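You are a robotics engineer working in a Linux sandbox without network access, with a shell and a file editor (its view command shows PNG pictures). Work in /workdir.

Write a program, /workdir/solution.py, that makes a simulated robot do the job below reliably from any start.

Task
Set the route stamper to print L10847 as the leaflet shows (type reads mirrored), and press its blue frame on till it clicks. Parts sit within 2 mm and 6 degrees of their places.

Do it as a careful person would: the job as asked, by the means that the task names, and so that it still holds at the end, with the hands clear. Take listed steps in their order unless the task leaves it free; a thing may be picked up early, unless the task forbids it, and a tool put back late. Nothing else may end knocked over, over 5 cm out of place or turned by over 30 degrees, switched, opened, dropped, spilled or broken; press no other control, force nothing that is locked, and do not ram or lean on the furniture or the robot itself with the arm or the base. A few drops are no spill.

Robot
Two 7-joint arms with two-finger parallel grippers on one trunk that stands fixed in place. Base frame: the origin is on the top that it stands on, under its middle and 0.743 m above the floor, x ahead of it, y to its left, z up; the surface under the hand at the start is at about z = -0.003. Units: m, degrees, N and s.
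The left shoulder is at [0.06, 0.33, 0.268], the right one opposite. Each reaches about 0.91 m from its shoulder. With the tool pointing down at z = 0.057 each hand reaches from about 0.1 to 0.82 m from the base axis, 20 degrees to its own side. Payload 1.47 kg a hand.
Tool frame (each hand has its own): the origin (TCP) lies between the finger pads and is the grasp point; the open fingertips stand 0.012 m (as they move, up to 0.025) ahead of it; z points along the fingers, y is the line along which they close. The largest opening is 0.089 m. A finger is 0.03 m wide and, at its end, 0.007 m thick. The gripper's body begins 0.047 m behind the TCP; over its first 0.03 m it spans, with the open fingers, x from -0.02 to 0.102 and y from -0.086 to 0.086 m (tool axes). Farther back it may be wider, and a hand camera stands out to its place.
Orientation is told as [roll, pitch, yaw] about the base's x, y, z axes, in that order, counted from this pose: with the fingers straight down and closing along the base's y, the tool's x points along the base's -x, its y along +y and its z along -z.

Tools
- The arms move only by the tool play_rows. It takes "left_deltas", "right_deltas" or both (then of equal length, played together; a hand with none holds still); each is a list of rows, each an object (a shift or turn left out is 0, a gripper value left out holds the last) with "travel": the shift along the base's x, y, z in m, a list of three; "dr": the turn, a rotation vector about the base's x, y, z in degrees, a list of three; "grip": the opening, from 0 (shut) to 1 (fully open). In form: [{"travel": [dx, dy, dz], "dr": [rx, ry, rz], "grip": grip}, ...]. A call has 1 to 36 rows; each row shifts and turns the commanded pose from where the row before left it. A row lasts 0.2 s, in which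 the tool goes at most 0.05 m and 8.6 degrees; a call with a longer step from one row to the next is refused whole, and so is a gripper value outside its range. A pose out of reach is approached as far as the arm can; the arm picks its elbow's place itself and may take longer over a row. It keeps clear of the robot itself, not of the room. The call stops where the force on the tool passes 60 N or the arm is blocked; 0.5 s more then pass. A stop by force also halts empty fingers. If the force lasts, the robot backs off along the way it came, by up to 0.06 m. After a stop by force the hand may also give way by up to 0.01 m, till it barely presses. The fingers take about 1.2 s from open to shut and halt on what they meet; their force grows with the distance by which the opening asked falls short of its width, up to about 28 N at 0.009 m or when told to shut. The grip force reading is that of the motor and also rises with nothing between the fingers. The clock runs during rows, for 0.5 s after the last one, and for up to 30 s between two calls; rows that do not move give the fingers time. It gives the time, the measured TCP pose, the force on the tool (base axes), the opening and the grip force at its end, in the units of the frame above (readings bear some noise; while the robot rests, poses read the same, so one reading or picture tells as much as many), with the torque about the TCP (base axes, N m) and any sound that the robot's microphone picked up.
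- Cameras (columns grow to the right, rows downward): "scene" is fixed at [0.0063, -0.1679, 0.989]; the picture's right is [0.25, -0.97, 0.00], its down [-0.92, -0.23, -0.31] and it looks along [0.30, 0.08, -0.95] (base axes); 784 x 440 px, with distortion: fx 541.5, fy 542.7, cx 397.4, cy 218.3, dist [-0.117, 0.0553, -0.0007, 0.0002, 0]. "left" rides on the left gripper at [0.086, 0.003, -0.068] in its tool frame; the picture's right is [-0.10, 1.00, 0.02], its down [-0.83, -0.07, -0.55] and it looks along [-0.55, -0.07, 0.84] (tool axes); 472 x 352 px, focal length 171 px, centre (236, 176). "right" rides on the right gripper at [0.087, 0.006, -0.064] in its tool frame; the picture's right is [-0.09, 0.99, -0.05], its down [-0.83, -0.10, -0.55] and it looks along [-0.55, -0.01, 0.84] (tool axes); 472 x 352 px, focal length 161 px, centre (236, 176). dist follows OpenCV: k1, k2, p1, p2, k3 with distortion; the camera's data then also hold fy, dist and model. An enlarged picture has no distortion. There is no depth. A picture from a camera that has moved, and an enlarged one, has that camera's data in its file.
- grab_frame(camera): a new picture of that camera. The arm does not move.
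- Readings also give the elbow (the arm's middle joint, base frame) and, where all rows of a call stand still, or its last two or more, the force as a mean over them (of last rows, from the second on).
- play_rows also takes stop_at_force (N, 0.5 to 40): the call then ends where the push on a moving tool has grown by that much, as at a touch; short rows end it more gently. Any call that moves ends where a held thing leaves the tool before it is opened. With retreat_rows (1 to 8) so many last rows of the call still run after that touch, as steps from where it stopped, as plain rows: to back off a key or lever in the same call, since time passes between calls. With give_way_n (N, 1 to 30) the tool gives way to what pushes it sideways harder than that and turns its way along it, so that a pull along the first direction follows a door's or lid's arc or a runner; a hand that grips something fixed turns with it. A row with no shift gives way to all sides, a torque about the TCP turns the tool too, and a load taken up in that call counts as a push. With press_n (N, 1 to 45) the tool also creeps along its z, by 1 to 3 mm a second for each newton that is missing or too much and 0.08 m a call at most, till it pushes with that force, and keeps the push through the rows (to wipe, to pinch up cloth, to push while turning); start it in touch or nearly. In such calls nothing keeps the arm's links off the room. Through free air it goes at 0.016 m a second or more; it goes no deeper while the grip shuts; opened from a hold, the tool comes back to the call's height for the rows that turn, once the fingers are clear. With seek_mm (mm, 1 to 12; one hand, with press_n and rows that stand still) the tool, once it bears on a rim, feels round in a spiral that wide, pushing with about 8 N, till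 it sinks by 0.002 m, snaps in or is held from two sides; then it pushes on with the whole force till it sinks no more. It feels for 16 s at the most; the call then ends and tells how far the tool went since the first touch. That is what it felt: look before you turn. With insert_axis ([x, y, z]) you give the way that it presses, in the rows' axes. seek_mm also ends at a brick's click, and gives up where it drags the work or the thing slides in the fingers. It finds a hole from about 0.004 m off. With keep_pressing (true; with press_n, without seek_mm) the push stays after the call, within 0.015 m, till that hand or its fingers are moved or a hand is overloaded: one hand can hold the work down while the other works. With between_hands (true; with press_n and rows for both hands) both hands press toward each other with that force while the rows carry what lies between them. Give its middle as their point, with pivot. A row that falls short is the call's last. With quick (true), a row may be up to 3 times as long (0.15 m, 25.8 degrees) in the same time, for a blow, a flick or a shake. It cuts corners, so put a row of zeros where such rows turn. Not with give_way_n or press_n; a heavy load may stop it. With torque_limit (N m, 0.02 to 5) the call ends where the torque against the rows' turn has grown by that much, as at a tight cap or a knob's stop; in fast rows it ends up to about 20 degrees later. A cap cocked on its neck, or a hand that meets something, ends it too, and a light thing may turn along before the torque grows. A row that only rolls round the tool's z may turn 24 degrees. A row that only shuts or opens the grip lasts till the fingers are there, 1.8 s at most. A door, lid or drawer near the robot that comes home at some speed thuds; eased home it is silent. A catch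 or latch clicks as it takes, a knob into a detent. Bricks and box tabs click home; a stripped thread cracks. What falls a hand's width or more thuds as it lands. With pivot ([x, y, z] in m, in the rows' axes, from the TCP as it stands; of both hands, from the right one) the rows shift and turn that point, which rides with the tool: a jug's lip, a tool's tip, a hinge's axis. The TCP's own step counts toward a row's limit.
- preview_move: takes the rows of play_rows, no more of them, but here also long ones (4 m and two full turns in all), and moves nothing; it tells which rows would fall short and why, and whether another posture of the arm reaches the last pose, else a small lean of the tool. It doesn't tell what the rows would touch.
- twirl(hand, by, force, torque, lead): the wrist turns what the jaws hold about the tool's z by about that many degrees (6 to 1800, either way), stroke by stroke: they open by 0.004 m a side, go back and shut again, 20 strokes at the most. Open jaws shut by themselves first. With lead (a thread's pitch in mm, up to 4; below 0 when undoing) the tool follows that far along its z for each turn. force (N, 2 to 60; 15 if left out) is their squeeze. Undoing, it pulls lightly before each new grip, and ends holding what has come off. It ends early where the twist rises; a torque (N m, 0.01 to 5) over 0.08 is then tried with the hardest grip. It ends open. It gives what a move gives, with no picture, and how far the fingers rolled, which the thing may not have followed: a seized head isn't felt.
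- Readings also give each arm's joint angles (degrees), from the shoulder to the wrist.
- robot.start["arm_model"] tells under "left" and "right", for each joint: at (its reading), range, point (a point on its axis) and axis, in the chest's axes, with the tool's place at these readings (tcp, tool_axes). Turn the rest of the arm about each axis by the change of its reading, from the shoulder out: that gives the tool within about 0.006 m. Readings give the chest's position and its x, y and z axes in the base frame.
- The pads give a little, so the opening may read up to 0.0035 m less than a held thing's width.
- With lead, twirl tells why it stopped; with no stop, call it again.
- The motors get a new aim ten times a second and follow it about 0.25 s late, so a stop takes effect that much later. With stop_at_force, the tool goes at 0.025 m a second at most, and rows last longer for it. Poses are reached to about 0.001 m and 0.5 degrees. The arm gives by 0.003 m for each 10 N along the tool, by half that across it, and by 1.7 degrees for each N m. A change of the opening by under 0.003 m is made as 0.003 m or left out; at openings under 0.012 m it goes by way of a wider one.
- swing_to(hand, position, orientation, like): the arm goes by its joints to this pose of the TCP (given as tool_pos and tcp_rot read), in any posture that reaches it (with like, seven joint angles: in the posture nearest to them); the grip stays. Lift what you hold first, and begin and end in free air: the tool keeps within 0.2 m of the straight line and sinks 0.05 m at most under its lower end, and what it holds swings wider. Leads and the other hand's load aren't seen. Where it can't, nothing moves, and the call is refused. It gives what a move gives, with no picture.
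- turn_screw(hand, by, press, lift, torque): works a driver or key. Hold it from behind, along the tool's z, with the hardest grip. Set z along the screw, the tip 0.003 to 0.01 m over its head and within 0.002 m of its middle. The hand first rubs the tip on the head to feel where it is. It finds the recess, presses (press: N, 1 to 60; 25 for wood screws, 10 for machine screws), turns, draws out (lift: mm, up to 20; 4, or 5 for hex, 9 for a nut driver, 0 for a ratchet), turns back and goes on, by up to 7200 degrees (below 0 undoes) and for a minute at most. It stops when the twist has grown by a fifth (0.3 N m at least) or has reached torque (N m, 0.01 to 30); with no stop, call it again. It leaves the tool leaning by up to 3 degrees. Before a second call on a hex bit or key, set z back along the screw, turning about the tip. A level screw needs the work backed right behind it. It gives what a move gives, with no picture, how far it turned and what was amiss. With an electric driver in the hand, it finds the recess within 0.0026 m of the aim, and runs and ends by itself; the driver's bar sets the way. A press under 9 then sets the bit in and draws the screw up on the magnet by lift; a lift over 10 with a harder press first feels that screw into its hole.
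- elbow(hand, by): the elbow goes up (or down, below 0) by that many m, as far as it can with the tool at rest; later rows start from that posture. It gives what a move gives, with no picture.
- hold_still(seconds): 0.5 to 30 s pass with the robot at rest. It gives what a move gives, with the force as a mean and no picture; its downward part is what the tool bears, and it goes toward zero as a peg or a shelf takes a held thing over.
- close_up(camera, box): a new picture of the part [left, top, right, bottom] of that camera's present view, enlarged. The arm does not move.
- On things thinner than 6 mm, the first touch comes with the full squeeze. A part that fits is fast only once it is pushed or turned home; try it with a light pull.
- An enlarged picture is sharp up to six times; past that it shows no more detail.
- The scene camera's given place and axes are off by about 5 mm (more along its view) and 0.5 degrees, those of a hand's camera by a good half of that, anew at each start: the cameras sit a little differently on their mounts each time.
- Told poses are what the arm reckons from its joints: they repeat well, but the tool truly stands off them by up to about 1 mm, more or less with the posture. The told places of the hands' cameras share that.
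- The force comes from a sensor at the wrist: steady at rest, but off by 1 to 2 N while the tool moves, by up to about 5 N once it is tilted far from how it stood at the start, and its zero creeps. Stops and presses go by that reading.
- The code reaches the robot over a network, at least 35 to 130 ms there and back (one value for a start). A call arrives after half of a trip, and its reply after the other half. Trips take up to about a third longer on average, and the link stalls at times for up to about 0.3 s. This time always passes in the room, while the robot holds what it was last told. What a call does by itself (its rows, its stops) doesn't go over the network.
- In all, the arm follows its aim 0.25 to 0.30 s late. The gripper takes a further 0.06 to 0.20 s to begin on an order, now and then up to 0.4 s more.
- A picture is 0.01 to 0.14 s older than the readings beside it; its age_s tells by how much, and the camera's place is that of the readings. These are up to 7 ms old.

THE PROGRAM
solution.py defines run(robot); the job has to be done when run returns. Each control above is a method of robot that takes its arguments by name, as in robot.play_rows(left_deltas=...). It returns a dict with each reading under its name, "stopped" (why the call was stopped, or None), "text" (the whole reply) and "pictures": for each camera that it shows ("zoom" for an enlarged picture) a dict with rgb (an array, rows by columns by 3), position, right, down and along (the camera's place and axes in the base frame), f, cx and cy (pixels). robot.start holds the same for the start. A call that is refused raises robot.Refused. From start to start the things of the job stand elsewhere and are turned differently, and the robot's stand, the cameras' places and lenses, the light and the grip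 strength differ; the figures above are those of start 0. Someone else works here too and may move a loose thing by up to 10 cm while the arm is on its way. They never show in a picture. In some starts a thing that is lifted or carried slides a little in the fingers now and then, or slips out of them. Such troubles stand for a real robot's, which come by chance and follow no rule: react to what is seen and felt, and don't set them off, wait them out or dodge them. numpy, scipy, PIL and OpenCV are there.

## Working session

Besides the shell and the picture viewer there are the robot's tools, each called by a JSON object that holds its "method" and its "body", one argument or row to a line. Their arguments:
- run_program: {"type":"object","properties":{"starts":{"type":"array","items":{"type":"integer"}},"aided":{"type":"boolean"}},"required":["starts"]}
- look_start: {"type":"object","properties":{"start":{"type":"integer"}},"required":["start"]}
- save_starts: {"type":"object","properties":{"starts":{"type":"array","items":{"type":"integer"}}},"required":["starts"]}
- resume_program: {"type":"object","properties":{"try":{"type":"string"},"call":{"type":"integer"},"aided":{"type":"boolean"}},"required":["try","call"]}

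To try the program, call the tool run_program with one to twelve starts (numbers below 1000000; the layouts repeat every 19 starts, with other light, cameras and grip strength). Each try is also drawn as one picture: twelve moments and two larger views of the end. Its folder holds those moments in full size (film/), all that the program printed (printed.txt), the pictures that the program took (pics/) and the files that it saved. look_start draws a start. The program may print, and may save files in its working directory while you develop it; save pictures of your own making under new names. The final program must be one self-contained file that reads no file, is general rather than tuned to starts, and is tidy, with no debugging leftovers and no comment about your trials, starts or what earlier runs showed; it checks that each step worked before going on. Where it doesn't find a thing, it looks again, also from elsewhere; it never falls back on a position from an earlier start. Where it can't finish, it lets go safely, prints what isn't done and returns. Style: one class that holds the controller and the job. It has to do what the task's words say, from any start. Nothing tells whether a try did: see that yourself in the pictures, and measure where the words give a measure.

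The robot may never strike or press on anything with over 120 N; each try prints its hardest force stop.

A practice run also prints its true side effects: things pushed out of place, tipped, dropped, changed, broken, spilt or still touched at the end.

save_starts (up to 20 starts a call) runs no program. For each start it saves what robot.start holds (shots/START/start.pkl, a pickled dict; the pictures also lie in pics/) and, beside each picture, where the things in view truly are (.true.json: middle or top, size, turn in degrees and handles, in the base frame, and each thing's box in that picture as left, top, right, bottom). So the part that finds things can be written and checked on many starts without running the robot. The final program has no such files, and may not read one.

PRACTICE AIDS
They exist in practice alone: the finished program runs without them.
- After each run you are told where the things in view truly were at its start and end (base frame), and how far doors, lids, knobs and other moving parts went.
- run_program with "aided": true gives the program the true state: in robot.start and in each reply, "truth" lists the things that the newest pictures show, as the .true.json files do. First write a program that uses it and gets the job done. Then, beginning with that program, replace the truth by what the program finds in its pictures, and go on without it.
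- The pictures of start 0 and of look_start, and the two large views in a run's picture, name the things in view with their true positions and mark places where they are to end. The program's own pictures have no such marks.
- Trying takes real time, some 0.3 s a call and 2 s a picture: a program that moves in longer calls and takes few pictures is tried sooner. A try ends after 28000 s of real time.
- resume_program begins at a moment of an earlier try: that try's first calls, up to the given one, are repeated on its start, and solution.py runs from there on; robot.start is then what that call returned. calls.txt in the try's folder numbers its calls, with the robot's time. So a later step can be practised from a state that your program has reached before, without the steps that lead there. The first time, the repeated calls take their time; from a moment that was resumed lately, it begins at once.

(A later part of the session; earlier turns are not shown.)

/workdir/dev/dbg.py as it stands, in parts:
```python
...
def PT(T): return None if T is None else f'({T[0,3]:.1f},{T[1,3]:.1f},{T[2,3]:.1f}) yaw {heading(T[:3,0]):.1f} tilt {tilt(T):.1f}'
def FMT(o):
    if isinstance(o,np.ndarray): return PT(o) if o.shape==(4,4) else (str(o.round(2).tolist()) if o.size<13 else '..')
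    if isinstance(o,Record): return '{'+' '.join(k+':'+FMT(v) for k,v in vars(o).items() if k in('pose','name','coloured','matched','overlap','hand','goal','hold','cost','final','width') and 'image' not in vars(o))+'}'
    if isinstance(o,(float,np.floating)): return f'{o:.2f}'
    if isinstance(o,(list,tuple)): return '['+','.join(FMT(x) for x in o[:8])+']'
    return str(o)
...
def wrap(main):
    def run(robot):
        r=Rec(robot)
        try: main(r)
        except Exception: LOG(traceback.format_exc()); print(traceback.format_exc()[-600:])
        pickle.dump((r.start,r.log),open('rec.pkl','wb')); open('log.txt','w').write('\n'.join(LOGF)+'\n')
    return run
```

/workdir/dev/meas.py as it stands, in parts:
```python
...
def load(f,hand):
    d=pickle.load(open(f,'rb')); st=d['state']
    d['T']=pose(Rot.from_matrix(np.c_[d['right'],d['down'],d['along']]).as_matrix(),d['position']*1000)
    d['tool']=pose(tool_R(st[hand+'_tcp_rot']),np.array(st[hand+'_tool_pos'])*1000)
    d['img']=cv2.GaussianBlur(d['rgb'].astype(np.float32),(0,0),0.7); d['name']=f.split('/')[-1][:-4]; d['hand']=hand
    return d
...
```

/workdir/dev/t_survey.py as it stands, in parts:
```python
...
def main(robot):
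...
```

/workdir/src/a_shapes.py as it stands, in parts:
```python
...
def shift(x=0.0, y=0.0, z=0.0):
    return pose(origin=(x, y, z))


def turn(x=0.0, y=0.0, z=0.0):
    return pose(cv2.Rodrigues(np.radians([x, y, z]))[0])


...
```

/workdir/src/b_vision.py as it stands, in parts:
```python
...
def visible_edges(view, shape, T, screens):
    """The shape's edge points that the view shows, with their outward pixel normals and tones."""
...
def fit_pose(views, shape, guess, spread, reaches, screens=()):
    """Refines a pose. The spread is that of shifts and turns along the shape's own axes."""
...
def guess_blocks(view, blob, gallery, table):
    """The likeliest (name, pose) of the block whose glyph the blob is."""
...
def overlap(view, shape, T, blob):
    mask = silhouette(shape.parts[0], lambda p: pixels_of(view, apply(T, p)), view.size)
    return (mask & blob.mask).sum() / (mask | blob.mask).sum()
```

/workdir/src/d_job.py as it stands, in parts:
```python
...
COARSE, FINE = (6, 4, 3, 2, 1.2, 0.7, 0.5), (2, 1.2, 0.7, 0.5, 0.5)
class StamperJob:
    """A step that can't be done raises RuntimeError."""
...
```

```bash
cd /workdir && cat src/d_job.py
```

```text
# ---------------------------------------------------------------- the controller and the job

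OPEN = 89.0          # the largest opening
CARRY_HEIGHT = 68.0  # over the table: a load at this height passes over all parts
SWING_HEIGHT = 150.0
LEVEL = (5, 5, 1, 0.3, 0.3, 3)  # spread of a part that stands on the table
LOOSE = (6, 6, 6, 8, 8, 8)      # spread of a part that may lean
COARSE, FINE = (6, 4, 3, 2, 1.2, 0.7, 0.5), (2, 1.2, 0.7, 0.5, 0.5)


class StamperJob:
    """A step that can't be done raises RuntimeError."""

    def __init__(self, robot):
        self.robot = robot
        self.state = dict(robot.start)
        self.arms = {hand: make_arm(self.state["arm_model"][hand], self.state["chest position"])
                     for hand in HANDS}
        self.homes = {hand: self.tool(hand) for hand in HANDS}
        self.cameras = {}
        for hand in HANDS:
            picture = robot.grab_frame(camera=hand)["pictures"][hand]
            mount = inv(self.tool(hand)) @ self.camera_pose(picture)
            self.cameras[hand] = Record(told=mount, mount=mount, gain=self.gain(picture),
                                        picture=picture, fingers=[], studied=False)
        self.table = 0.0
        self.set_scale(1.0)
        self.leaflet = None
        self.leaflet_shape = make_shape([box(-215, 215, 0, 100, 0, 300)])
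        self.things = {}   # name -> pose, of all parts that are not in a hand
        self.unread = []   # places of red patches that could not be read
        self.bare = []     # places on the table that were seen to be empty
        self.load = None   # the hand, name and pose in tool axes of what is held
        self.done = []

    def set_scale(self, scale):
        self.scale = scale
        self.shapes = part_shapes(scale)
        self.gallery = glyph_gallery(self.shapes)

    # ------------------------------------------------------------ moving

    def call(self, control, **arguments):
        reply = getattr(self.robot, control)(**arguments)
        self.state.update(reply)
        return reply

    def tool(self, hand):
        axes = Rotation.from_euler("xyz", self.state[hand + "_tcp_rot"], degrees=True).as_matrix()
        return pose(axes, 1000 * np.array(self.state[hand + "_tool_pos"])) @ TOOL_DOWN

    def joints(self, hand):
        return np.radians(self.state[hand + "_joint angles"])

    def opening(self, hand):
        return 1000 * self.state[hand + "_gripper_width"]

    def rows(self, hand, path, stride):
        rows, here = [], self.tool(hand)
        for goal in path:
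            travel, twist = goal[:3, 3] - here[:3, 3], turn_between(here, goal)
            count = int(max(norm(travel) / stride, norm(twist) / 8)) + 1
            rows += [{"travel": (travel / count / 1000).tolist(), "dr": (twist / count).tolist()}] * count
            here = goal
        return rows

    def move(self, hand, *path, stride=25.0, touch=None, rest=2):
        """Goes straight through the poses. Tells whether it got there unstopped."""
        rows = self.rows(hand, path, stride) + [{"travel": [0, 0, 0]}] * rest
        options = {"stop_at_force": touch} if touch else {}
        for i in range(0, len(rows), 36):
            if self.call("play_rows", **{hand + "_deltas": rows[i:i + 36]}, **options)["stopped"]:
                return False
        return self.is_at(hand, path[-1])

    def is_at(self, hand, goal, distance=4.0, angle=2.5):
        here = self.tool(hand)
        return norm(here[:3, 3] - goal[:3, 3]) < distance and norm(turn_between(here, goal)) < angle

    def grip(self, hand, opening):
        rows = [{"grip": float(np.clip(opening / OPEN, 0, 1))}] + [{"travel": [0, 0, 0]}] * 3
        self.call("play_rows", **{hand + "_deltas": rows})

    @staticmethod
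    def backed_off(tool, distance):
        """The tool raised in the plane of its pads."""
        return shift(*distance * unit(UP - tool[2, 1] * tool[:3, 1])) @ tool

    def clearance(self, tool, opening, ignore=()):
        """The hand's least distance from the parts, the leaflet, the table and the robot's columns."""
        hand = hand_shape(round(opening))
        wire = apply(tool, hand.wire)
        tips = hand.wire[:, 2] > tip_reach(opening) - 30
        gaps = [wire[tips, 2].min() - self.table + 5, wire[~tips, 2].min() - self.table - 10,
                norm(wire[:, :2], axis=1).min() - 55]
        gaps += [norm(wire[:, :2] - arm.points[0, :2], axis=1).min() - 62 for arm in self.arms.values()]
        if self.leaflet is not None:
            sheet = self.leaflet @ turn(x=-24)
            gaps += [distance_to(self.leaflet_shape, sheet, wire) / 2 - 2,
                     distance_to(hand, tool, apply(sheet, self.leaflet_shape.wire)) / 2 - 2]
        for shape, T in self.screens(*ignore):
            if distance_to(hand, tool, apply(T, [shape.middle])) < shape.radius + 15:
                gaps += [distance_to(shape, T, wire), distance_to(hand, tool, apply(T, shape.wire))]
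        return min(gaps)

    def raised(self, tool, height):
        return shift(z=max(0.0, self.table + height - tool[2, 3])) @ tool

    def swing(self, hand, goal, then=None):
        """Goes to the goal through free air, in a posture that also reaches the pose `then`."""
        arm, opening = self.arms[hand], self.opening(hand)
        for height in SWING_HEIGHT + np.array([0, 70, 160, 230]):
            start, end = self.raised(self.tool(hand), height), self.raised(goal, height)
            first = inverse(arm, start, [self.joints(hand)])[0][0]
            options = postures(arm, goal if then is None else then, end)
            for _, last in sorted(options, key=lambda o: o[0] + 0.1 * norm(o[1] - first))[:4]:
                way = forward(arm, np.linspace(first, last, 16))[0]
                if min(self.clearance(T, opening) for T in way[1:]) < 8:
                    continue
                if not self.is_at(hand, start):
                    self.move(hand, start, rest=0)
                angles = Rotation.from_matrix((end @ TOOL_DOWN)[:3, :3]).as_euler("xyz", degrees=True)
                try:
                    self.call("swing_to", hand=hand, position=(end[:3, 3] / 1000).tolist(),
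                              orientation=angles.tolist(), like=np.degrees(last).tolist())
                except self.robot.Refused:
                    continue
                if self.is_at(hand, end) and self.move(hand, goal):
                    return True
        return False

    def glide(self, hand, goal):
        """Goes straight to the goal, turning the way round that the wrist allows."""
        arm, here = self.arms[hand], self.tool(hand)
        flat = [levelled(T @ TOOL_DOWN) for T in (here, goal)]
        leans = [turn_between(np.eye(4), inv(F) @ T @ TOOL_DOWN) for F, T in zip(flat, (here, goal))]
        sweep = wrapped(heading(goal[:3, 3] - arm.points[0]) - heading(here[:3, 3] - arm.points[0]))
        centring = sweep + arm.sense * np.degrees(self.joints(hand)[6])
        yaw = centring + wrapped(turn_between(*flat)[2] - centring)
        travel = goal[:3, 3] - here[:3, 3]
        count = int(max(norm(travel) / 24, np.hypot(yaw, norm(leans[1] - leans[0])) / 7.5)) + 1
        path = [shift(*u * travel) @ flat[0] @ turn(z=u * yaw) @ turn(*(1 - u) * leans[0] + u * leans[1])
                @ TOOL_DOWN for u in np.arange(1, count + 1) / count]
        if min(self.clearance(T, self.opening(hand)) for T in path) < 1:
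            return False
        return self.move(hand, *path)

    def go(self, hand, goal, then=None):
        """Brings the hand to a pose in free air, with the other hand out of the way."""
        self.park(HANDS[hand == "left"])
        if self.is_at(hand, goal, 60, 20) and self.move(hand, goal):
            return True
        if self.load and self.glide(hand, goal):
            return True
        return self.swing(hand, goal, then) or self.swing_round(hand, goal, then)

    def swing_round(self, hand, goal, then=None):
        """Swings by way of a pose in which the wrist is at the middle of its range."""
        shoulder = self.arms[hand].points[0]
        between = np.r_[330, shoulder[1] / 2, 320]
        return (self.swing(hand, tool_pose(between, heading(shoulder - between)))
                and self.swing(hand, goal, then))

    def park(self, hand):
        place = np.array([330, max(250, self.homes[hand][1, 3]) if hand == "left" else -400, 330])
        if norm(self.tool(hand)[:3, 3] - place) > 20:
            goal = tool_pose(place, 90 if hand == "left" else -90)
            if not (self.swing(hand, goal) or self.swing_round(hand, goal)):
                raise RuntimeError(f"the {hand} arm can't get out of the way")

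    # ------------------------------------------------------------ looking

    @staticmethod
    def camera_pose(picture):
        axes = Rotation.from_matrix(np.c_[picture["right"], picture["down"], picture["along"]])
        return pose(axes.as_matrix(), 1000 * np.array(picture["position"]))

    @staticmethod
    def gain(picture):
        """Factors that make the table, which fills most of a whole picture, a grey of 100."""
        rgb = cv2.blur(np.float32(picture["rgb"]), (5, 5)).reshape(-1, 3) + 1
        rgb = rgb[rgb.sum(1) > np.percentile(rgb.sum(1), 40)]
        hue = np.log(rgb / rgb.mean(1, keepdims=True))
        off = norm(hue - np.median(hue, 0), axis=1)
        return 100 / np.median(rgb[off <= np.median(off)], 0)

    def look(self, hand, box=None):
        """A view of the hand's camera, whole or enlarged."""
        if box is None:
            picture = self.call("grab_frame", camera=hand)["pictures"][hand]
        else:
            picture = self.call("close_up", camera=hand, box=[int(b) for b in box])["pictures"]["zoom"]
        camera = self.cameras[hand]
        tool = self.camera_pose(picture) @ inv(camera.told)
        image = cv2.GaussianBlur(np.float32(picture["rgb"]) * camera.gain, (0, 0), 0.7)
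        return Record(image=image, size=np.array(image.shape[1::-1]), f=picture["f"],
                      centre=np.array([picture["cx"], picture["cy"]]) - 0.5,
                      noise=max(0.6, 0.9 * np.median(norm(np.diff(image, axis=1), axis=2))),
                      tool=tool, pose=tool @ camera.mount,
                      hand=(hand_shape(round(self.opening(hand)), False), tool))

    def viewfinder(self, hand):
        """The geometry of the camera's whole view, without a picture."""
        picture, tool = self.cameras[hand].picture, self.tool(hand)
        return Record(size=np.array(picture["rgb"].shape[1::-1]), f=picture["f"],
                      centre=np.array([picture["cx"], picture["cy"]]) - 0.5,
                      pose=tool @ self.cameras[hand].mount,
                      hand=(hand_shape(round(self.opening(hand)), False), tool))

    def look_at(self, hand, points, margin):
        """An enlarged view that holds the points with a margin (mm) round them."""
        finder, points = self.viewfinder(hand), np.atleast_2d(points)
        pixels = pixels_of(finder, points).clip(0, finder.size)
        extent = np.ptp(pixels, axis=0) + 2 * margin * pixels_per_mm(finder, points.mean(0))
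        half = finder.size * np.clip((extent / finder.size).max(), 1 / 6, 1) / 2
        middle = np.clip((pixels.min(0) + pixels.max(0)) / 2, half, finder.size - half)
        return self.look(hand, np.round(np.r_[middle - half, middle + half]))

    def look_at_part(self, hand, name, T, margin=6):
        return self.look_at(hand, apply(T, self.shapes[name].wire), margin)

    def screens(self, *ignore):
        return [(self.shapes[name], T) for name, T in self.things.items() if name not in ignore]

    def fit_part(self, views, name, guess, spread=LOOSE, reaches=FINE):
        screens = self.screens(name)
        if self.load and self.load.name != name:
            screens.append((self.shapes[self.load.name], self.tool(self.load.hand) @ self.load.pose))
        return fit_pose(views, self.shapes[name], guess, spread, reaches, screens)

    def aimed(self, hand, point, yaw, slant, distance):
        """The tool pose whose camera sees the point from that distance, slanting off the vertical."""
        tool = tool_pose((0, 0, 0), yaw, np.clip(20 - slant, -35, 0))
        eye = point + apply(turn(z=yaw) @ turn(y=-slant), distance * UP)
        return shift(*eye - (tool @ self.cameras[hand].mount)[:3, 3]) @ tool

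    def visit(self, hand, tool):
        return self.clearance(tool, self.opening(hand)) > 10 and self.go(hand, tool)

    # ------------------------------------------------------------ calibrating

    def remounted(self, hand, view, x):
        """Takes true places to where the view would put them, if the mount is off its data by x."""
        return view.pose @ inv(view.tool @ nudged(self.cameras[hand].told, x))

    def calibrate(self, hand):
        """Finds where the camera truly sits, from how it sees the open fingertips."""
        camera, finger = self.cameras[hand], finger_shape()
        sightings = []
        for T in finger_poses(self.opening(hand)):
            view = self.look_at(hand, apply(self.tool(hand) @ T, finger.wire), 8)
            view.hand = (finger, shift(z=-1000))
            sightings.append((view, finger,
                              lambda x, v=view, T=T: self.remounted(hand, v, x) @ v.tool @ T, ()))
        x, matched, _ = fit(sightings, (4, 4, 4, 0.1, 0.1, 0.1), (9, 7, 5, 3, 2, 1, 0.5, 0.3, 0.3))
        if matched > 0.75:
            camera.mount, camera.fingers = nudged(camera.told, x), sightings

    def study_body(self, hand):
        """Views the body from several sides: gives its pose and size and the camera's exact mount."""
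        camera, shape, views = self.cameras[hand], self.shapes["body"], []
        known = any(other.studied for other in self.cameras.values())
        inward = heading(self.arms[hand].points[0] - self.things["body"][:3, 3])
        side = self.arms[hand].sense
        for yaw, distance in ((110, 300), (110, 160), (20, 160), (-110, 160), (150, 160), (-60, 180)):
            body = self.things["body"]
            if len(views) < 3 and self.visit(hand, self.aimed(hand, body[:3, 3], inward + side * yaw,
                                                               18, distance)):
                if not camera.fingers:
                    self.calibrate(hand)
                views.append(self.look_at_part(hand, "body", body, 14))
        if len(views) < 2 or not camera.fingers:
            raise RuntimeError("the body can't be viewed from near")
        start = np.r_[camera.mount[:3, 3] - camera.told[:3, 3], turn_between(camera.told, camera.mount)]

        def place(x):
            return nudged(body, np.r_[x[6:9], 0, 0, x[9]]) @ pose(np.eye(3) * (1 + x[10] / 100))

        sightings = [(view, shape, lambda x, v=view: self.remounted(hand, v, start + x[:6]) @ place(x),
                      self.screens("body")) for view in views]
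        x = fit(sightings, [0.01] * 6 + [9, 9, 9, 4, 0.1 if known else 5], (9, 7) + COARSE)[0]
        body, grown = nudged(body, np.r_[x[6:9], 0, 0, x[9]]), 1 + x[10] / 100
        body = body @ pose(np.eye(3) * grown)
        sightings += [(view, finger, lambda x, at=at: at(start + x[:6]), ())
                      for view, finger, at, _ in camera.fingers]
        x, coloured, matched = fit(sightings, [1, 1, 1, 0.4, 0.4, 0.4, 2, 2, 2, 1, 0.1 if known else 1], FINE)
        if coloured < 0.6 or matched < 0.5:
            return False
        camera.mount, camera.studied = nudged(camera.told, start + x[:6]), True
        self.set_scale(self.scale * grown * (1 + x[10] / 100))
        self.things["body"] = pose(unit(place(x)[:3, :3]), place(x)[:3, 3])
        self.table = self.things["body"][2, 3] - self.scale * BODY_HEIGHT
        return True

    # ------------------------------------------------------------ finding

    def on_table(self, point):
        """Whether a place lies before the robot and not behind the leaflet's foot."""
        if self.leaflet is not None:
            x, y, _ = apply(inv(self.leaflet), point)
            if abs(x) < 260 and y > 12:
                return False
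        return -50 < point[0] < 650 and abs(point[1]) < 600

    def spot_leaflet(self, views):
        rings = [rectangle(length, depth, x, y) for x, y, length, depth in LEAFLET_MARKS]
        found = match_outline(views, blueness, self.table + LEAFLET_MARK_HEIGHT, rings, range(-140, -39, 2))
        if found:
            self.leaflet = found[0] @ shift(z=-LEAFLET_MARK_HEIGHT)

    def spot_body(self, hand, view):
        studied = any(camera.studied for camera in self.cameras.values())
        for guess in match_outline([view], darkness, self.table + 0.8 * self.scale * BODY_HEIGHT,
                                   self.shapes["body"].parts[0].rings, range(-180, 0, 4)):
            if not self.on_table(guess[:3, 3]):
                continue
            guess = guess @ shift(z=0.2 * self.scale * BODY_HEIGHT)
            near = self.look_at_part(hand, "body", guess, 20)
            found = fit_pose([near], self.shapes["body"], guess, (15, 15, 2 if studied else 25, 0.01, 0.01, 5),
                             (10, 8) + COARSE)
            if found.coloured > 0.6 and found.matched > (0.35 if self.done else 0.5):
                return found.pose
        return None

    def spot_frame(self, hand, view):
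        shape = self.shapes["frame"]
        for height in (18, 50):
            for guess in match_outline([view], blueness, self.table + height, shape.parts[0].rings[:2],
                                       range(-180, 0, 4)):
                if self.on_table(guess[:3, 3]):
                    guess = guess @ shift(*-shape.middle)
                    near = self.look_at_part(hand, "frame", guess, 20)
                    found = fit_pose([near], shape, guess, (15, 15, 25, 8, 8, 6), (10, 8) + COARSE)
                    if found.good:
                        return found.pose
        return None

    def read_block(self, view, blob):
        """The block whose glyph the blob is, as a fit with a name, or None."""
        best = None
        for name, guess in guess_blocks(view, blob, self.gallery, self.table):
            shape = self.shapes[name]
            found = fit_pose([view], shape, guess, (12, 12, 12, 7, 7, 7), (2, 1.5) + FINE[1:])
            found.name, found.overlap = name, overlap(view, shape, found.pose, blob)
            found.score = found.overlap + 0.5 * found.coloured + found.matched
            if found.good and found.overlap > 0.7 and (best is None or found.score > best.score):
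                best = found
        return best

    def glyph_point(self, T):
        return apply(T, self.scale * TYPE_TOP * UP)

    def new_patches(self, view):
        """Forgets the blocks that the view shows to be gone. Gives the red patches of unknown ones."""
        blobs = red_blobs(view)
        known = []
        for name in [name for name in self.things if name in GLYPHS]:
            T = self.things[name]
            point = self.glyph_point(T)
            density, pixel = pixels_per_mm(view, point), pixels_of(view, point)
            own = [blob for blob in blobs if norm(blob.centre - pixel) < 9 * density]
            known += map(id, own)
            plain = (T[:3, 2] @ unit(view.pose[:3, 3] - point) > 0.5 and density > 0.7
                     and in_sight(view, apply(T, self.shapes[name].wire[:1] * (0, 0, 0) + [self.scale * TYPE_TOP * UP]),
                                  self.screens(name), 12 * density).all())
            if plain and not own:
                del self.things[name]
        patches = []
        for blob in blobs:
            blob.point = point_at_height(view, blob.centre, self.table + 30)
            area = blob.area / pixels_per_mm(view, blob.point) ** 2
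            if id(blob) not in known and 12 < area < 500 and self.on_table(blob.point):
                patches.append(blob)
        return patches

    def spot_blocks(self, hand, views):
        """Brings the blocks up to date with the views, reading new ones in enlarged pictures."""
        places = [blob.point for view in views for blob in self.new_patches(view)]
        while places:
            place = places.pop(0)
            near = self.look_at(hand, place, 30)
            for blob in self.new_patches(near):
                if not (blob.whole and (norm(blob.point - place) < 15 or in_picture(
                        near, blob.centre, 25 * pixels_per_mm(near, blob.point)))):
                    continue
                places = [other for other in places if norm(other - blob.point) > 10]
                found = self.read_block(near, blob)
                if found:
                    self.things[found.name] = found.pose
                else:
                    self.unread.append(blob.point)

    def spot_bare_table(self, view):
        rgb, seen = top_view(view, self.table)
        grey = (np.abs(shade(rgb, BLUE)) < 0.15) & (rgb.mean(-1) > 60) & seen
        room = cv2.distanceTransform(np.uint8(grey), cv2.DIST_L2, 5) * MAP_CELL
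        self.bare += list(MAP_GRID[::10, ::10][room[::10, ::10] > 40])

    def scan(self, hand):
        """Looks for all parts from where the hand is."""
        view = self.look(hand)
        self.spot_bare_table(view)
        for name, spot in (("body", self.spot_body), ("frame", self.spot_frame)):
            if name not in self.things:
                T = spot(hand, view)
                if T is not None:
                    self.things[name] = T
        return view

    def tiles(self, hand):
        size = self.viewfinder(hand).size
        return [self.look(hand, np.r_[corner * size, (np.add(corner, 0.54)) * size].round())
                for corner in product((0, 0.46), repeat=2)]
```

```bash
cd /workdir && cat dev/dbg.py dev/t_survey.py dev/mont.py
```

```text
import pickle, time, traceback
class Rec:
    def __init__(s,r): s._r=r; s.log=[]; s.start=r.start; s.Refused=r.Refused
    def __getattr__(s,n):
        f=getattr(s._r,n)
        def g(**k):
            try: o=f(**k)
            except s.Refused as e:
                s.log.append((n,k,str(e))); LOG('REFUSED',n,str(e)[:200]); raise
            s.log.append((n,k,o))
            if n in('play_rows','swing_to'):
                h=k.get('hand') or ('left' if 'left_deltas' in k else 'right')
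                extra=[l for l in o['text'].split('\n') if not l.startswith(('left','right','chest','clock'))]
                LOG(f'  [{len(s.log)}]',n,h,o['clock'],o[h+'_tool_pos'],o[h+'_tcp_rot'],[round(a) for a in o[h+'_joint angles']],'F',o[h+'_ft_force'],'w',o[h+'_gripper_width'],o['stopped'] or '',extra or '')
            return o
        return g
LOGF=[]
def LOG(*a): LOGF.append(' '.join(str(x) for x in a))
def PT(T): return None if T is None else f'({T[0,3]:.1f},{T[1,3]:.1f},{T[2,3]:.1f}) yaw {heading(T[:3,0]):.1f} tilt {tilt(T):.1f}'
def FMT(o):
    if isinstance(o,np.ndarray): return PT(o) if o.shape==(4,4) else (str(o.round(2).tolist()) if o.size<13 else '..')
    if isinstance(o,Record): return '{'+' '.join(k+':'+FMT(v) for k,v in vars(o).items() if k in('pose','name','coloured','matched','overlap','hand','goal','hold','cost','final','width') and 'image' not in vars(o))+'}'
    if isinstance(o,(float,np.floating)): return f'{o:.2f}'
    if isinstance(o,(list,tuple)): return '['+','.join(FMT(x) for x in o[:8])+']'
    return str(o)
def trace(*names):
    for n in names:
        if not hasattr(StamperJob,n): continue
        def mk(n,f):
            def g(self,*a,**k):
                o=f(self,*a,**k); LOG(n,*[x for x in a if isinstance(x,str)],'->',FMT(o)); return o
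            return g
        setattr(StamperJob,n,mk(n,getattr(StamperJob,n)))
_fit=fit
def fit(sightings,spread,reaches):
    o=_fit(sightings,spread,reaches)
    if len(spread)>6 or spread[3]==0.1 and len(sightings)==2: LOG('    fit',FMT(o))
    return o
def wrap(main):
    def run(robot):
        r=Rec(robot)
        try: main(r)
        except Exception: LOG(traceback.format_exc()); print(traceback.format_exc()[-600:])
        pickle.dump((r.start,r.log),open('rec.pkl','wb')); open('log.txt','w').write('\n'.join(LOGF)+'\n')
    return run
trace('spot_body','spot_frame','read_block','study_body','calibrate','go')
def main(robot):
    j=StamperJob(robot)
    vs=[j.look(h) for h in HANDS]; j.spot_leaflet(vs); LOG('leaflet',PT(j.leaflet))
    j.go('right',tool_pose((320,-150,300),0,5)); j.calibrate('right'); vs.append(j.scan('right')); j.spot_leaflet(vs); LOG('leaflet',PT(j.leaflet))
    j.study_body('right'); LOG('scale',j.scale*172,'table',j.table,PT(j.things['body'])); j.spot_leaflet(vs); LOG('leaflet',PT(j.leaflet))
    j.study_body('left'); LOG('scale',j.scale*172,'table',j.table,PT(j.things['body']))
    j.go('left',tool_pose((320,150,290),20,10)); j.scan('left'); j.spot_blocks('left',j.tiles('left'))
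    for n,T in j.things.items(): LOG('THING',n,PT(T@shift(*j.shapes[n].middle)))
    LOG('unread',FMT(j.unread))
run=wrap(main)
import sys,cv2,numpy as np
# usage: mont.py out cols rot(0/1) files...
out,cols,rot=sys.argv[1],int(sys.argv[2]),int(sys.argv[3])
ims=[cv2.imread(f) for f in sys.argv[4:]]
res=[]
for f,i in zip(sys.argv[4:],ims):
    if rot&1: i=i[::-1,::-1].copy()
    if not rot&2: i=(255*np.clip(i/max(np.percentile(i,99.5),30),0,1)**0.75).astype(np.uint8)
    cv2.putText(i,f.split('/')[-1][:-4],(3,12),0,0.45,(0,255,255),1); res.append(i)
H=max(i.shape[0] for i in res);W=max(i.shape[1] for i in res)
res=[np.pad(i,((0,H-i.shape[0]),(0,W-i.shape[1]),(0,0))) for i in res]
while len(res)%cols: res.append(res[0]*0)
cv2.imwrite(out,np.vstack([np.hstack(res[i:i+cols]) for i in range(0,len(res),cols)]))
```

```bash
cd /workdir && cat runs/005_start5/log.txt | cut -c1-220; ls runs/005_start5 runs/005_start5/pics; ls shots/5 shots/5/pics; cat shots/5/pics/*scene*.true.json | head -c 3000
```

```text
leaflet (498.0,-64.0,0.0) yaw -84.0 tilt 0.0
  [5] swing_to left 3.6 [0.3298, 0.261, 0.3297] [0.1, 0.2, 90.0] [-15, -43, 20, 134, 13, 87, -91] F [0.3, 0.2, 0.3] w 0.0888  
  [6] play_rows left 4.9 [0.3299, 0.2609, 0.3299] [-0.1, -0.3, 89.9] [-15, -43, 20, 134, 13, 87, -91] F [0.0, 0.0, 0.2] w 0.0888  
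  [7] swing_to right 6.5 [0.3195, -0.1502, 0.2996] [0.2, 4.9, -0.1] [10, -30, 18, 131, 11, 83, -157] F [-0.1, 0.3, -0.2] w 0.0888  
  [8] play_rows right 7.7 [0.3202, -0.1492, 0.2999] [-0.3, 5.1, -0.1] [10, -30, 18, 130, 11, 83, -156] F [0.0, 0.2, -0.3] w 0.0888  
go right -> True
    fit [[-0.11, -0.75, -0.18, -0.09, -0.09, 0.08],0.87,0.87]
calibrate right -> None
spot_body right -> (288.9,-63.2,22.4) yaw -79.9 tilt 0.0
spot_frame right -> (340.3,-287.8,-0.8) yaw -112.2 tilt 0.5
leaflet (492.0,-64.0,0.0) yaw -84.0 tilt 0.0
  [14] swing_to right 11.2 [0.2876, -0.0571, 0.2424] [-0.1, 0.1, -20.8] [28, -24, 19, 137, 8, 67, -116] F [-0.1, 0.1, -0.2] w 0.0888  
  [15] play_rows right 12.5 [0.2889, -0.0573, 0.2426] [0.0, 0.1, -20.3] [28, -24, 19, 137, 8, 66, -117] F [0.0, 0.0, 0.0] w 0.0888  
go right -> True
  [17] swing_to right 13.8 [0.3287, -0.072, 0.1497] [-0.2, 0.0, -20.7] [43, -12, 1, 144, 0, 49, -116] F [-0.2, 0.5, 0.1] w 0.0888  
  [18] play_rows right 15.3 [0.3288, -0.0723, 0.1098] [0.0, 0.1, -20.7] [43, -8, 1, 147, 0, 41, -116] F [0.0, 0.1, -0.2] w 0.0888  
go right -> True
  [20] play_rows right 16.4 [0.3287, -0.0725, 0.1503] [0.1, 0.0, -20.7] [43, -12, 1, 144, 0, 48, -116] F [0.2, 0.1, -0.1] w 0.0888  
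  [21] swing_to right 18.9 [0.2802, -0.1028, 0.1497] [-0.2, -0.1, -110.7] [27, -25, 18, 154, 10, 51, -32] F [0.1, 0.0, 0.0] w 0.0888  
  [22] play_rows right 20.4 [0.2791, -0.1032, 0.1102] [0.3, -0.1, -110.6] [27, -20, 20, 157, 10, 42, -31] F [0.1, 0.0, -0.2] w 0.0888  
go right -> True
    fit [[-0.0, 0.01, 0.0, -0.06, -0.01, -0.02, -0.96, -1.26, 6.1, 0.02, -1.78],0.69,0.75]
    fit [[0.01, -0.13, 0.01, -0.13, 0.0, 0.02, 0.01, 0.11, -0.05, -0.05, -0.03],0.73,0.77]
study_body right -> True
scale 168.8881696009814 table -8.578834408452995 (288.0,-64.4,28.4) yaw -79.9 tilt 0.0
leaflet (501.0,-61.0,-8.6) yaw -84.0 tilt 0.0
  [24] play_rows right 22.8 [0.2799, -0.1031, 0.1415] [0.3, 0.0, -110.6] [28, -25, 19, 155, 10, 49, -31] F [-0.1, -0.1, 0.0] w 0.0888  
  [25] swing_to right 25.2 [0.3299, -0.4002, 0.3301] [0.2, 0.1, -90.0] [-15, -40, 0, 134, 0, 85, -105] F [-0.1, 0.0, -0.1] w 0.0888  
  [26] play_rows right 26.4 [0.3302, -0.3999, 0.33] [-0.3, 0.2, -90.0] [-15, -39, 0, 134, 0, 86, -105] F [-0.1, 0.2, -0.2] w 0.0888  
  [27] swing_to left 28.8 [0.2813, -0.0663, 0.2438] [0.2, 0.0, 10.1] [60, -3, 0, 118, 0, 66, -109] F [-0.2, -0.2, 0.3] w 0.0888  
  [28] play_rows left 30.0 [0.2814, -0.0655, 0.2436] [-0.3, 0.3, 9.7] [60, -4, 0, 119, 0, 65, -110] F [0.2, 0.1, 0.3] w 0.0888  
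go left -> True
    fit [[-2.15, -0.06, 8.85, -0.07, -0.06, 0.13],0.75,0.75]
calibrate left -> None
  [32] swing_to left 31.6 [0.3236, -0.0581, 0.1405] [0.1, 0.1, 10.2] [57, 6, -1, 125, 0, 49, -114] F [-0.1, -0.3, 0.2] w 0.0888  
  [33] play_rows left 33.0 [0.3238, -0.0584, 0.1113] [0.1, 0.0, 9.7] [56, 9, -1, 126, 0, 44, -115] F [-0.2, -0.4, 0.4] w 0.0888  
go left -> True
    fit [[-2.19, -0.0, 8.76, -0.05, 0.0, 0.14],0.80,0.80]
calibrate left -> None
  [37] play_rows left 34.4 [0.3239, -0.0586, 0.1412] [0.1, 0.0, 9.7] [56, 6, 0, 125, 0, 49, -114] F [-0.2, -0.2, 0.1] w 0.0888  
  [38] swing_to left 37.1 [0.282, -0.0308, 0.1411] [-0.2, 0.1, 99.9] [57, -2, 1, 134, 0, 47, -22] F [0.0, -0.2, 0.3] w 0.0888  
  [39] play_rows left 38.3 [0.2826, -0.0306, 0.1193] [0.3, -0.1, 100.3] [57, 1, 1, 136, 0, 44, -22] F [-0.1, -0.2, 0.5] w 0.0888  
go left -> True
    fit [[-0.01, -0.01, -0.0, 0.03, -0.0, 0.01, 0.9, 0.55, 0.1, 0.07, 0.18],0.67,0.74]
    fit [[-0.18, -0.26, -0.02, 0.02, 0.01, -0.16, 0.07, 0.04, 0.04, 0.17, -0.02],0.72,0.77]
study_body left -> True
scale 169.14249096844244 table -8.494453050799219 (289.0,-63.8,28.6) yaw -79.7 tilt 0.0
  [41] play_rows left 40.1 [0.2825, -0.0303, 0.142] [0.2, 0.0, 100.3] [57, -2, 1, 134, 0, 48, -22] F [-0.2, -0.1, 0.4] w 0.0888  
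  [42] swing_to left 43.3 [0.3203, 0.1501, 0.2898] [-0.2, 9.9, 19.9] [6, -28, 18, 131, 15, 84, -141] F [0.0, -0.3, 0.2] w 0.0888  
  [43] play_rows left 44.5 [0.3205, 0.15, 0.2896] [0.1, 10.3, 20.0] [6, -28, 18, 130, 15, 84, -141] F [0.1, -0.4, 0.3] w 0.0888  
go left -> True
read_block -> None
read_block -> {pose:(236.0,161.5,-1.2) yaw 99.2 tilt 0.1 coloured:0.87 matched:0.81 name:H overlap:0.86}
read_block -> {pose:(322.1,122.5,-1.6) yaw -84.1 tilt 4.1 coloured:0.87 matched:0.84 name:6 overlap:0.90}
read_block -> {pose:(385.9,83.1,-8.2) yaw -68.2 tilt 0.9 coloured:0.97 matched:0.77 name:7 overlap:0.78}
read_block -> {pose:(387.6,185.4,-0.4) yaw -80.9 tilt 0.3 coloured:0.83 matched:0.86 name:3 overlap:0.81}
read_block -> {pose:(260.4,237.0,-2.7) yaw 164.3 tilt 2.4 coloured:0.94 matched:0.71 name:4 overlap:0.86}
read_block -> {pose:(347.6,253.4,-3.7) yaw -111.5 tilt 1.7 coloured:0.97 matched:0.70 name:1 overlap:0.82}
read_block -> {pose:(408.0,281.6,-2.6) yaw -138.8 tilt 17.5 coloured:0.84 matched:0.87 name:L overlap:0.78}
THING body (289.0,-63.8,10.0) yaw -79.7 tilt 0.0
THING frame (340.3,-287.8,3.5) yaw -112.2 tilt 0.5
THING H (236.0,161.5,13.7) yaw 99.2 tilt 0.1
THING 6 (321.0,122.4,13.3) yaw -84.1 tilt 4.1
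THING 7 (386.1,82.9,6.7) yaw -68.2 tilt 0.9
THING 3 (387.6,185.4,14.5) yaw -80.9 tilt 0.3
THING 4 (261.0,236.8,12.3) yaw 164.3 tilt 2.4
THING 1 (347.2,253.6,11.2) yaw -111.5 tilt 1.7
THING L (407.3,286.0,11.6) yaw -138.8 tilt 17.5
unread [[213.9, 103.49, 21.51]]
runs/005_start5:
calls.txt
film
film.png
log.txt
pics
printed.txt
rec.pkl
solution.py

runs/005_start5/pics:
000_left.json
000_left.png
000_right.json
000_right.png
000_scene.json
000_scene.png
001_left.json
001_left.png
002_right.json
002_right.png
003_left.json
003_left.png
004_right.json
004_right.png
010_zoom.json
010_zoom.png
011_zoom.json
011_zoom.png
012_right.json
012_right.png
013_zoom.json
013_zoom.png
014_zoom.json
014_zoom.png
018_zoom.json
018_zoom.png
021_zoom.json
021_zoom.png
026_zoom.json
026_zoom.png
033_zoom.json
033_zoom.png
034_zoom.json
034_zoom.png
036_zoom.json
036_zoom.png
039_zoom.json
039_zoom.png
040_zoom.json
040_zoom.png
041_zoom.json
041_zoom.png
046_zoom.json
046_zoom.png
051_left.json
051_left.png
052_zoom.json
052_zoom.png
053_zoom.json
053_zoom.png
054_zoom.json
054_zoom.png
055_zoom.json
055_zoom.png
056_zoom.json
056_zoom.png
057_zoom.json
057_zoom.png
058_zoom.json
058_zoom.png
059_zoom.json
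059_zoom.png
060_zoom.json
060_zoom.png
061_zoom.json
061_zoom.png
062_zoom.json
062_zoom.png
063_zoom.json
063_zoom.png
shots/5:
pics
start.pkl

shots/5/pics:
000_left.json
000_left.png
000_left.true.json
000_right.json
000_right.png
000_right.true.json
000_scene.json
000_scene.png
000_scene.true.json
{"time_s": 0.0, "things": [{"name": "route stamper body", "centre": [0.288, -0.064, 0.014], "size": [0.169, 0.051, 0.045], "yaw": -80.0, "tilt": 0, "foot_top_z": [-0.008, 0.036], "box": [323, 273, 388, 332]}, {"name": "figure four type block", "centre": [0.261, 0.236, 0.015], "size": [0.019, 0.033, 0.03], "yaw": 163.0, "tilt": 0, "foot_top_z": [0.0, 0.03], "box": [309, 243, 320, 260]}, {"name": "figure zero type block", "centre": [0.214, 0.104, 0.015], "size": [0.019, 0.033, 0.03], "yaw": -110.0, "tilt": 0, "foot_top_z": [0.0, 0.03], "box": [290, 264, 309, 281]}, {"name": "figure seven type block", "centre": [0.385, 0.082, 0.007], "size": [0.019, 0.033, 0.03], "yaw": -69.0, "tilt": 0, "foot_top_z": [-0.008, 0.022], "box": [377, 262, 396, 281]}, {"name": "figure one type block", "centre": [0.346, 0.252, 0.015], "size": [0.019, 0.033, 0.03], "yaw": -111.0, "tilt": 0, "foot_top_z": [0.0, 0.03], "box": [343, 240, 359, 253]}, {"name": "letter l type block", "centre": [0.407, 0.285, 0.012], "size": [0.019, 0.033, 0.03], "yaw": -139.0, "tilt": 18, "foot_top_z": [-0.009, 0.032], "box": [366, 235, 383, 249]}, {"name": "figure eight type block", "centre": [0.23, 0.053, 0.001], "size": [0.019, 0.033, 0.03], "yaw": 54.0, "tilt": 90, "foot_top_z": [-0.008, 0.011], "box": [302, 278, 323, 293]}, {"name": "blue locking frame", "centre": [0.338, -0.284, 0.011], "size": [0.169, 0.051, 0.009], "yaw": -112.0, "tilt": 0, "foot_top_z": [0.007, 0.015], "box": [396, 326, 443, 393]}, {"name": "route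 stamper leaflet", "centre": [0.592, -0.051, 0.124], "size": [0.42, 0.193, 0.265], "yaw": -82.0, "tilt": 0, "foot_top_z": [-0.008, 0.257], "box": [417, 138, 636, 346]}, {"name": "figure three type block", "centre": [0.387, 0.185, 0.015], "size": [0.019, 0.033, 0.03], "yaw": -81.0, "tilt": 0, "foot_top_z": [0.0, 0.03], "box": [367, 246, 384, 261]}, {"name": "frame rest", "centre": [0.344, -0.268, -0.001], "size": [0.186, 0.093, 0.015], "yaw": -99.0, "tilt": 0, "foot_top_z": [-0.008, 0.007], "box": [382, 329, 473, 402]}, {"name": "figure six type block", "centre": [0.319, 0.122, 0.015], "size": [0.019, 0.033, 0.03], "yaw": -84.0, "tilt": 0, "foot_top_z": [0.0, 0.03], "box": [342, 256, 359, 273]}, {"name": "type board", "centre": [0.311, 0.173, -0.004], "size": [0.166, 0.234, 0.008], "yaw": -81.0, "tilt": 0, "foot_top_z": [-0.008, 0.0], "box": [280, 249, 409, 288]}, {"name": "letter h type block", "centre": [0.236, 0.161, 0.015], "size": [0.019, 0.033, 0.03], "yaw": -81.0, "tilt": 0, "foot_top_z": [0.0, 0.03], "box": [298, 253, 316, 270]}]}
```

View /workdir/start0/pics/000_scene.png

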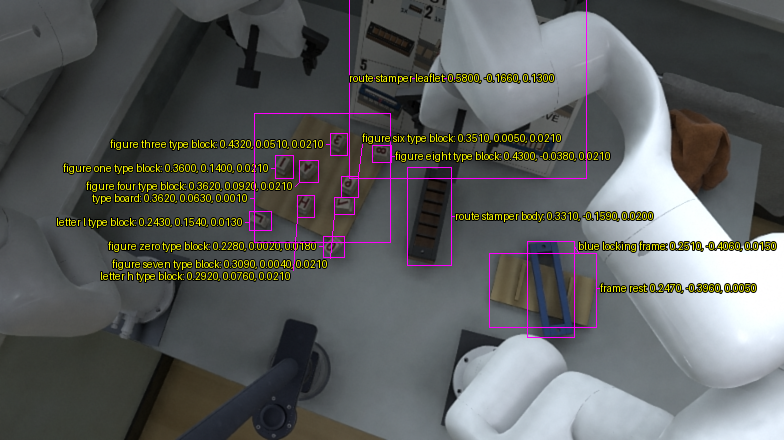

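```bash
cd /workdir && mkdir -p v && python3 dev/mont.py v/a.png 3 0 runs/005_start5/pics/05[1-9]_*.png
```

```text
(no output)
```

View /workdir/v/a.png

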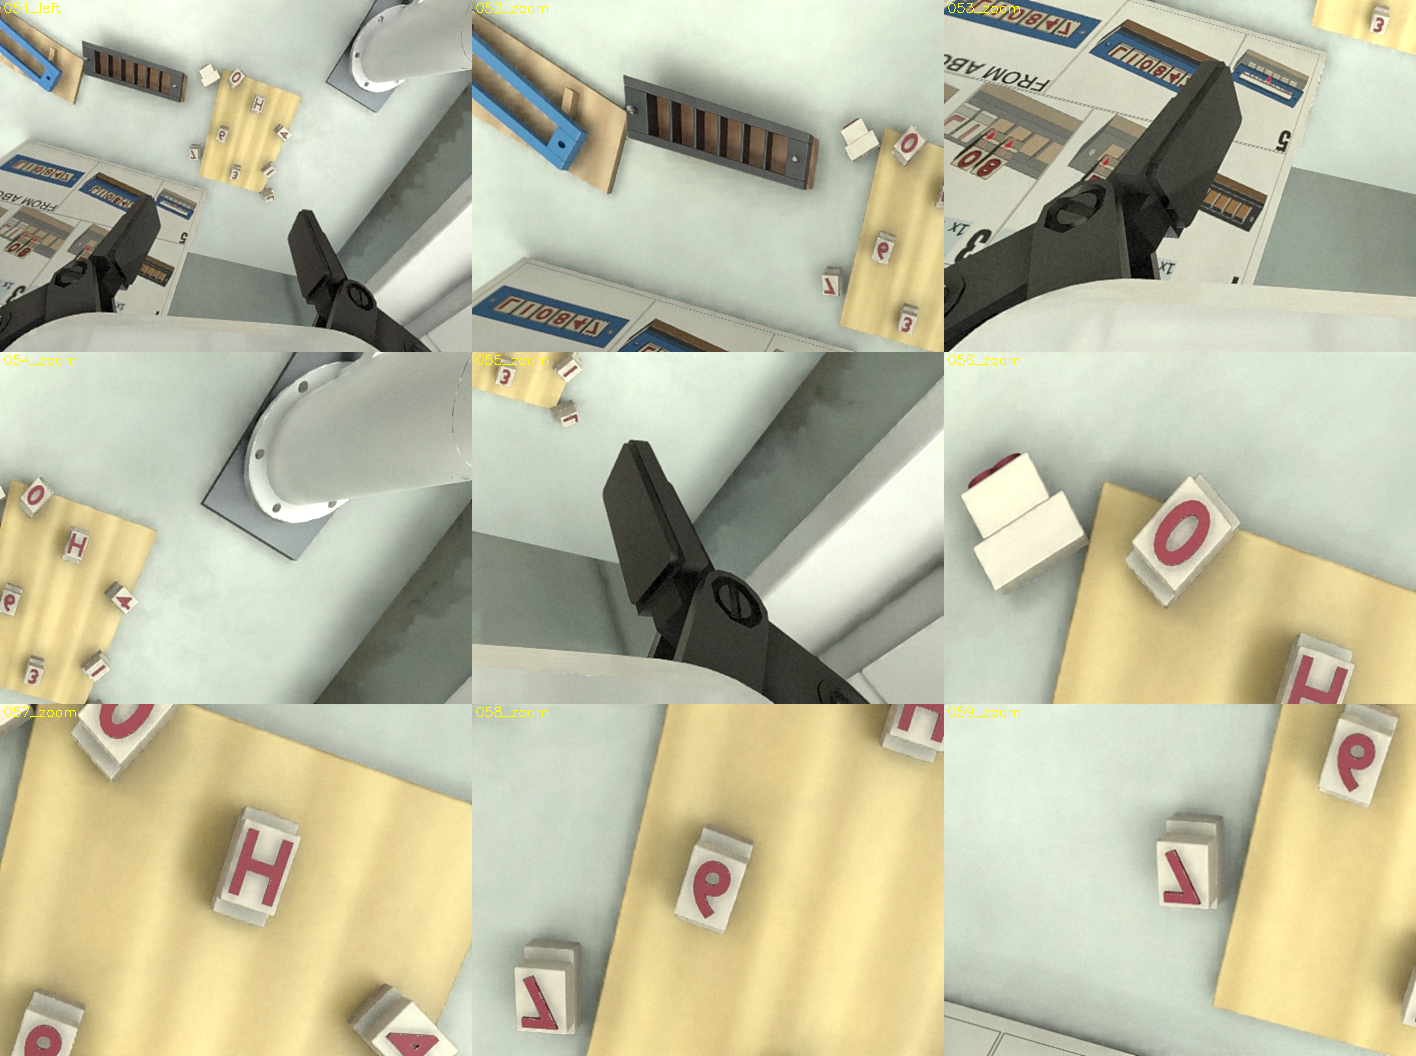

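```bash
cd /workdir && cat > dev/rep.py <<'EOF'
# offline helpers: exec(open('dev/rep.py').read())
import glob,pickle,sys,os
for f in sorted(glob.glob('/workdir/src/*.py')): exec(compile(open(f).read(),f,'exec'))
exec(open('/workdir/dev/dbg.py').read())
class Stop(BaseException): pass
class Replay:
    class Refused(Exception): pass
    def __init__(s,run,upto=None):
        s.start,s.log=pickle.load(open(f'{run}/rec.pkl','rb')); s.i=0; s.upto=upto or len(s.log)
        for o in [s.start]+[l[2] for l in s.log]:
            if isinstance(o,dict):
                for p in (o.get('pictures') or {}).values():
                    if p['rgb'].ndim<3: p['rgb']=cv2.imdecode(p['rgb'],1)
    def __getattr__(s,n):
        def g(**k):
            if s.i>=s.upto: raise Stop()
            m,kk,o=s.log[s.i]
            if m!=n: print('MISMATCH at',s.i+1,n,m); raise Stop()
            s.i+=1
            if isinstance(o,str): raise s.Refused(o)
            return o
        return g
def draw(view,items,zoom=2):
    im=cv2.resize((255*np.clip(view.image/np.percentile(view.image,99.5),0,1)**0.8).astype(np.uint8)[...,::-1],None,fx=zoom,fy=zoom,interpolation=cv2.INTER_CUBIC)
    for k,(shape,T) in enumerate(items):
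        p=visible_edges(view,shape,T,[it for j,it in enumerate(items) if j!=k])[1]
        for q in p: cv2.circle(im,tuple(np.int32(((q+0.5)*zoom-0.5)*16)),22,[(0,255,0),(0,255,255),(255,255,0),(255,0,255)][k%4],-1,cv2.LINE_AA,4)
    return im
def grid(ims,cols,out):
    ims=list(ims)
    while len(ims)%cols: ims.append(ims[0]*0)
    cv2.imwrite(out,np.vstack([np.hstack(ims[i:i+cols]) for i in range(0,len(ims),cols)]))
EOF
cat > /tmp/t1.py <<'EOF'
exec(open('/workdir/dev/rep.py').read())
src=open('/workdir/dev/t_survey.py').read().replace('run=wrap(main)','')
exec(src)
calls=[]
rb=StamperJob.read_block
def rb2(self,view,blob):
    calls.append((self,view,blob)); return rb(self,view,blob)
StamperJob.read_block=rb2
try: main(Replay('runs/005_start5'))
except Stop: pass
self,view,blob=calls[0]
ims=[]
for name,guess in guess_blocks(view,blob,self.gallery,self.table):
    shape=self.shapes[name]
    found=fit_pose([view], shape, guess, (12, 12, 12, 7, 7, 7), (2, 1.5) + FINE[1:])
    print(name,PT(guess),FMT(found),overlap(view,shape,found.pose,blob))
    ims+= [draw(view,[(shape,guess)])[180:560,300:680],draw(view,[(shape,found.pose)])[180:560,300:680]]
guess=shift(214,104,0)@turn(z=-110)
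found=fit_pose([view], self.shapes['0'], guess, (12, 12, 1, .1, .1, 7), (3,2, 1.5) + FINE[1:]); print(FMT(found),overlap(view,self.shapes['0'],found.pose,blob))
ims+=[draw(view,[(self.shapes['0'],found.pose)])[180:560,300:680]]
grid(ims,4,'v/a.png')
EOF
python3 /tmp/t1.py
```

```text
0 (215.5,104.4,5.3) yaw 70.2 tilt 0.0 {pose:(214.5,103.8,-5.2) yaw 70.7 tilt 1.0 coloured:0.52 matched:0.70} 0.8574074074074074
0 (206.2,102.6,6.6) yaw -108.5 tilt 18.9 {pose:(205.5,103.7,-2.1) yaw -109.6 tilt 19.1 coloured:0.47 matched:0.59} 0.8395795246800731
0 (202.1,105.4,18.5) yaw 72.3 tilt 30.1 {pose:(203.3,106.7,10.5) yaw 70.3 tilt 26.6 coloured:0.46 matched:0.49} 0.8915223336371924
{pose:(214.8,104.0,-1.7) yaw -109.5 tilt 0.1 coloured:0.35 matched:0.63} 0.8792382721783558
```

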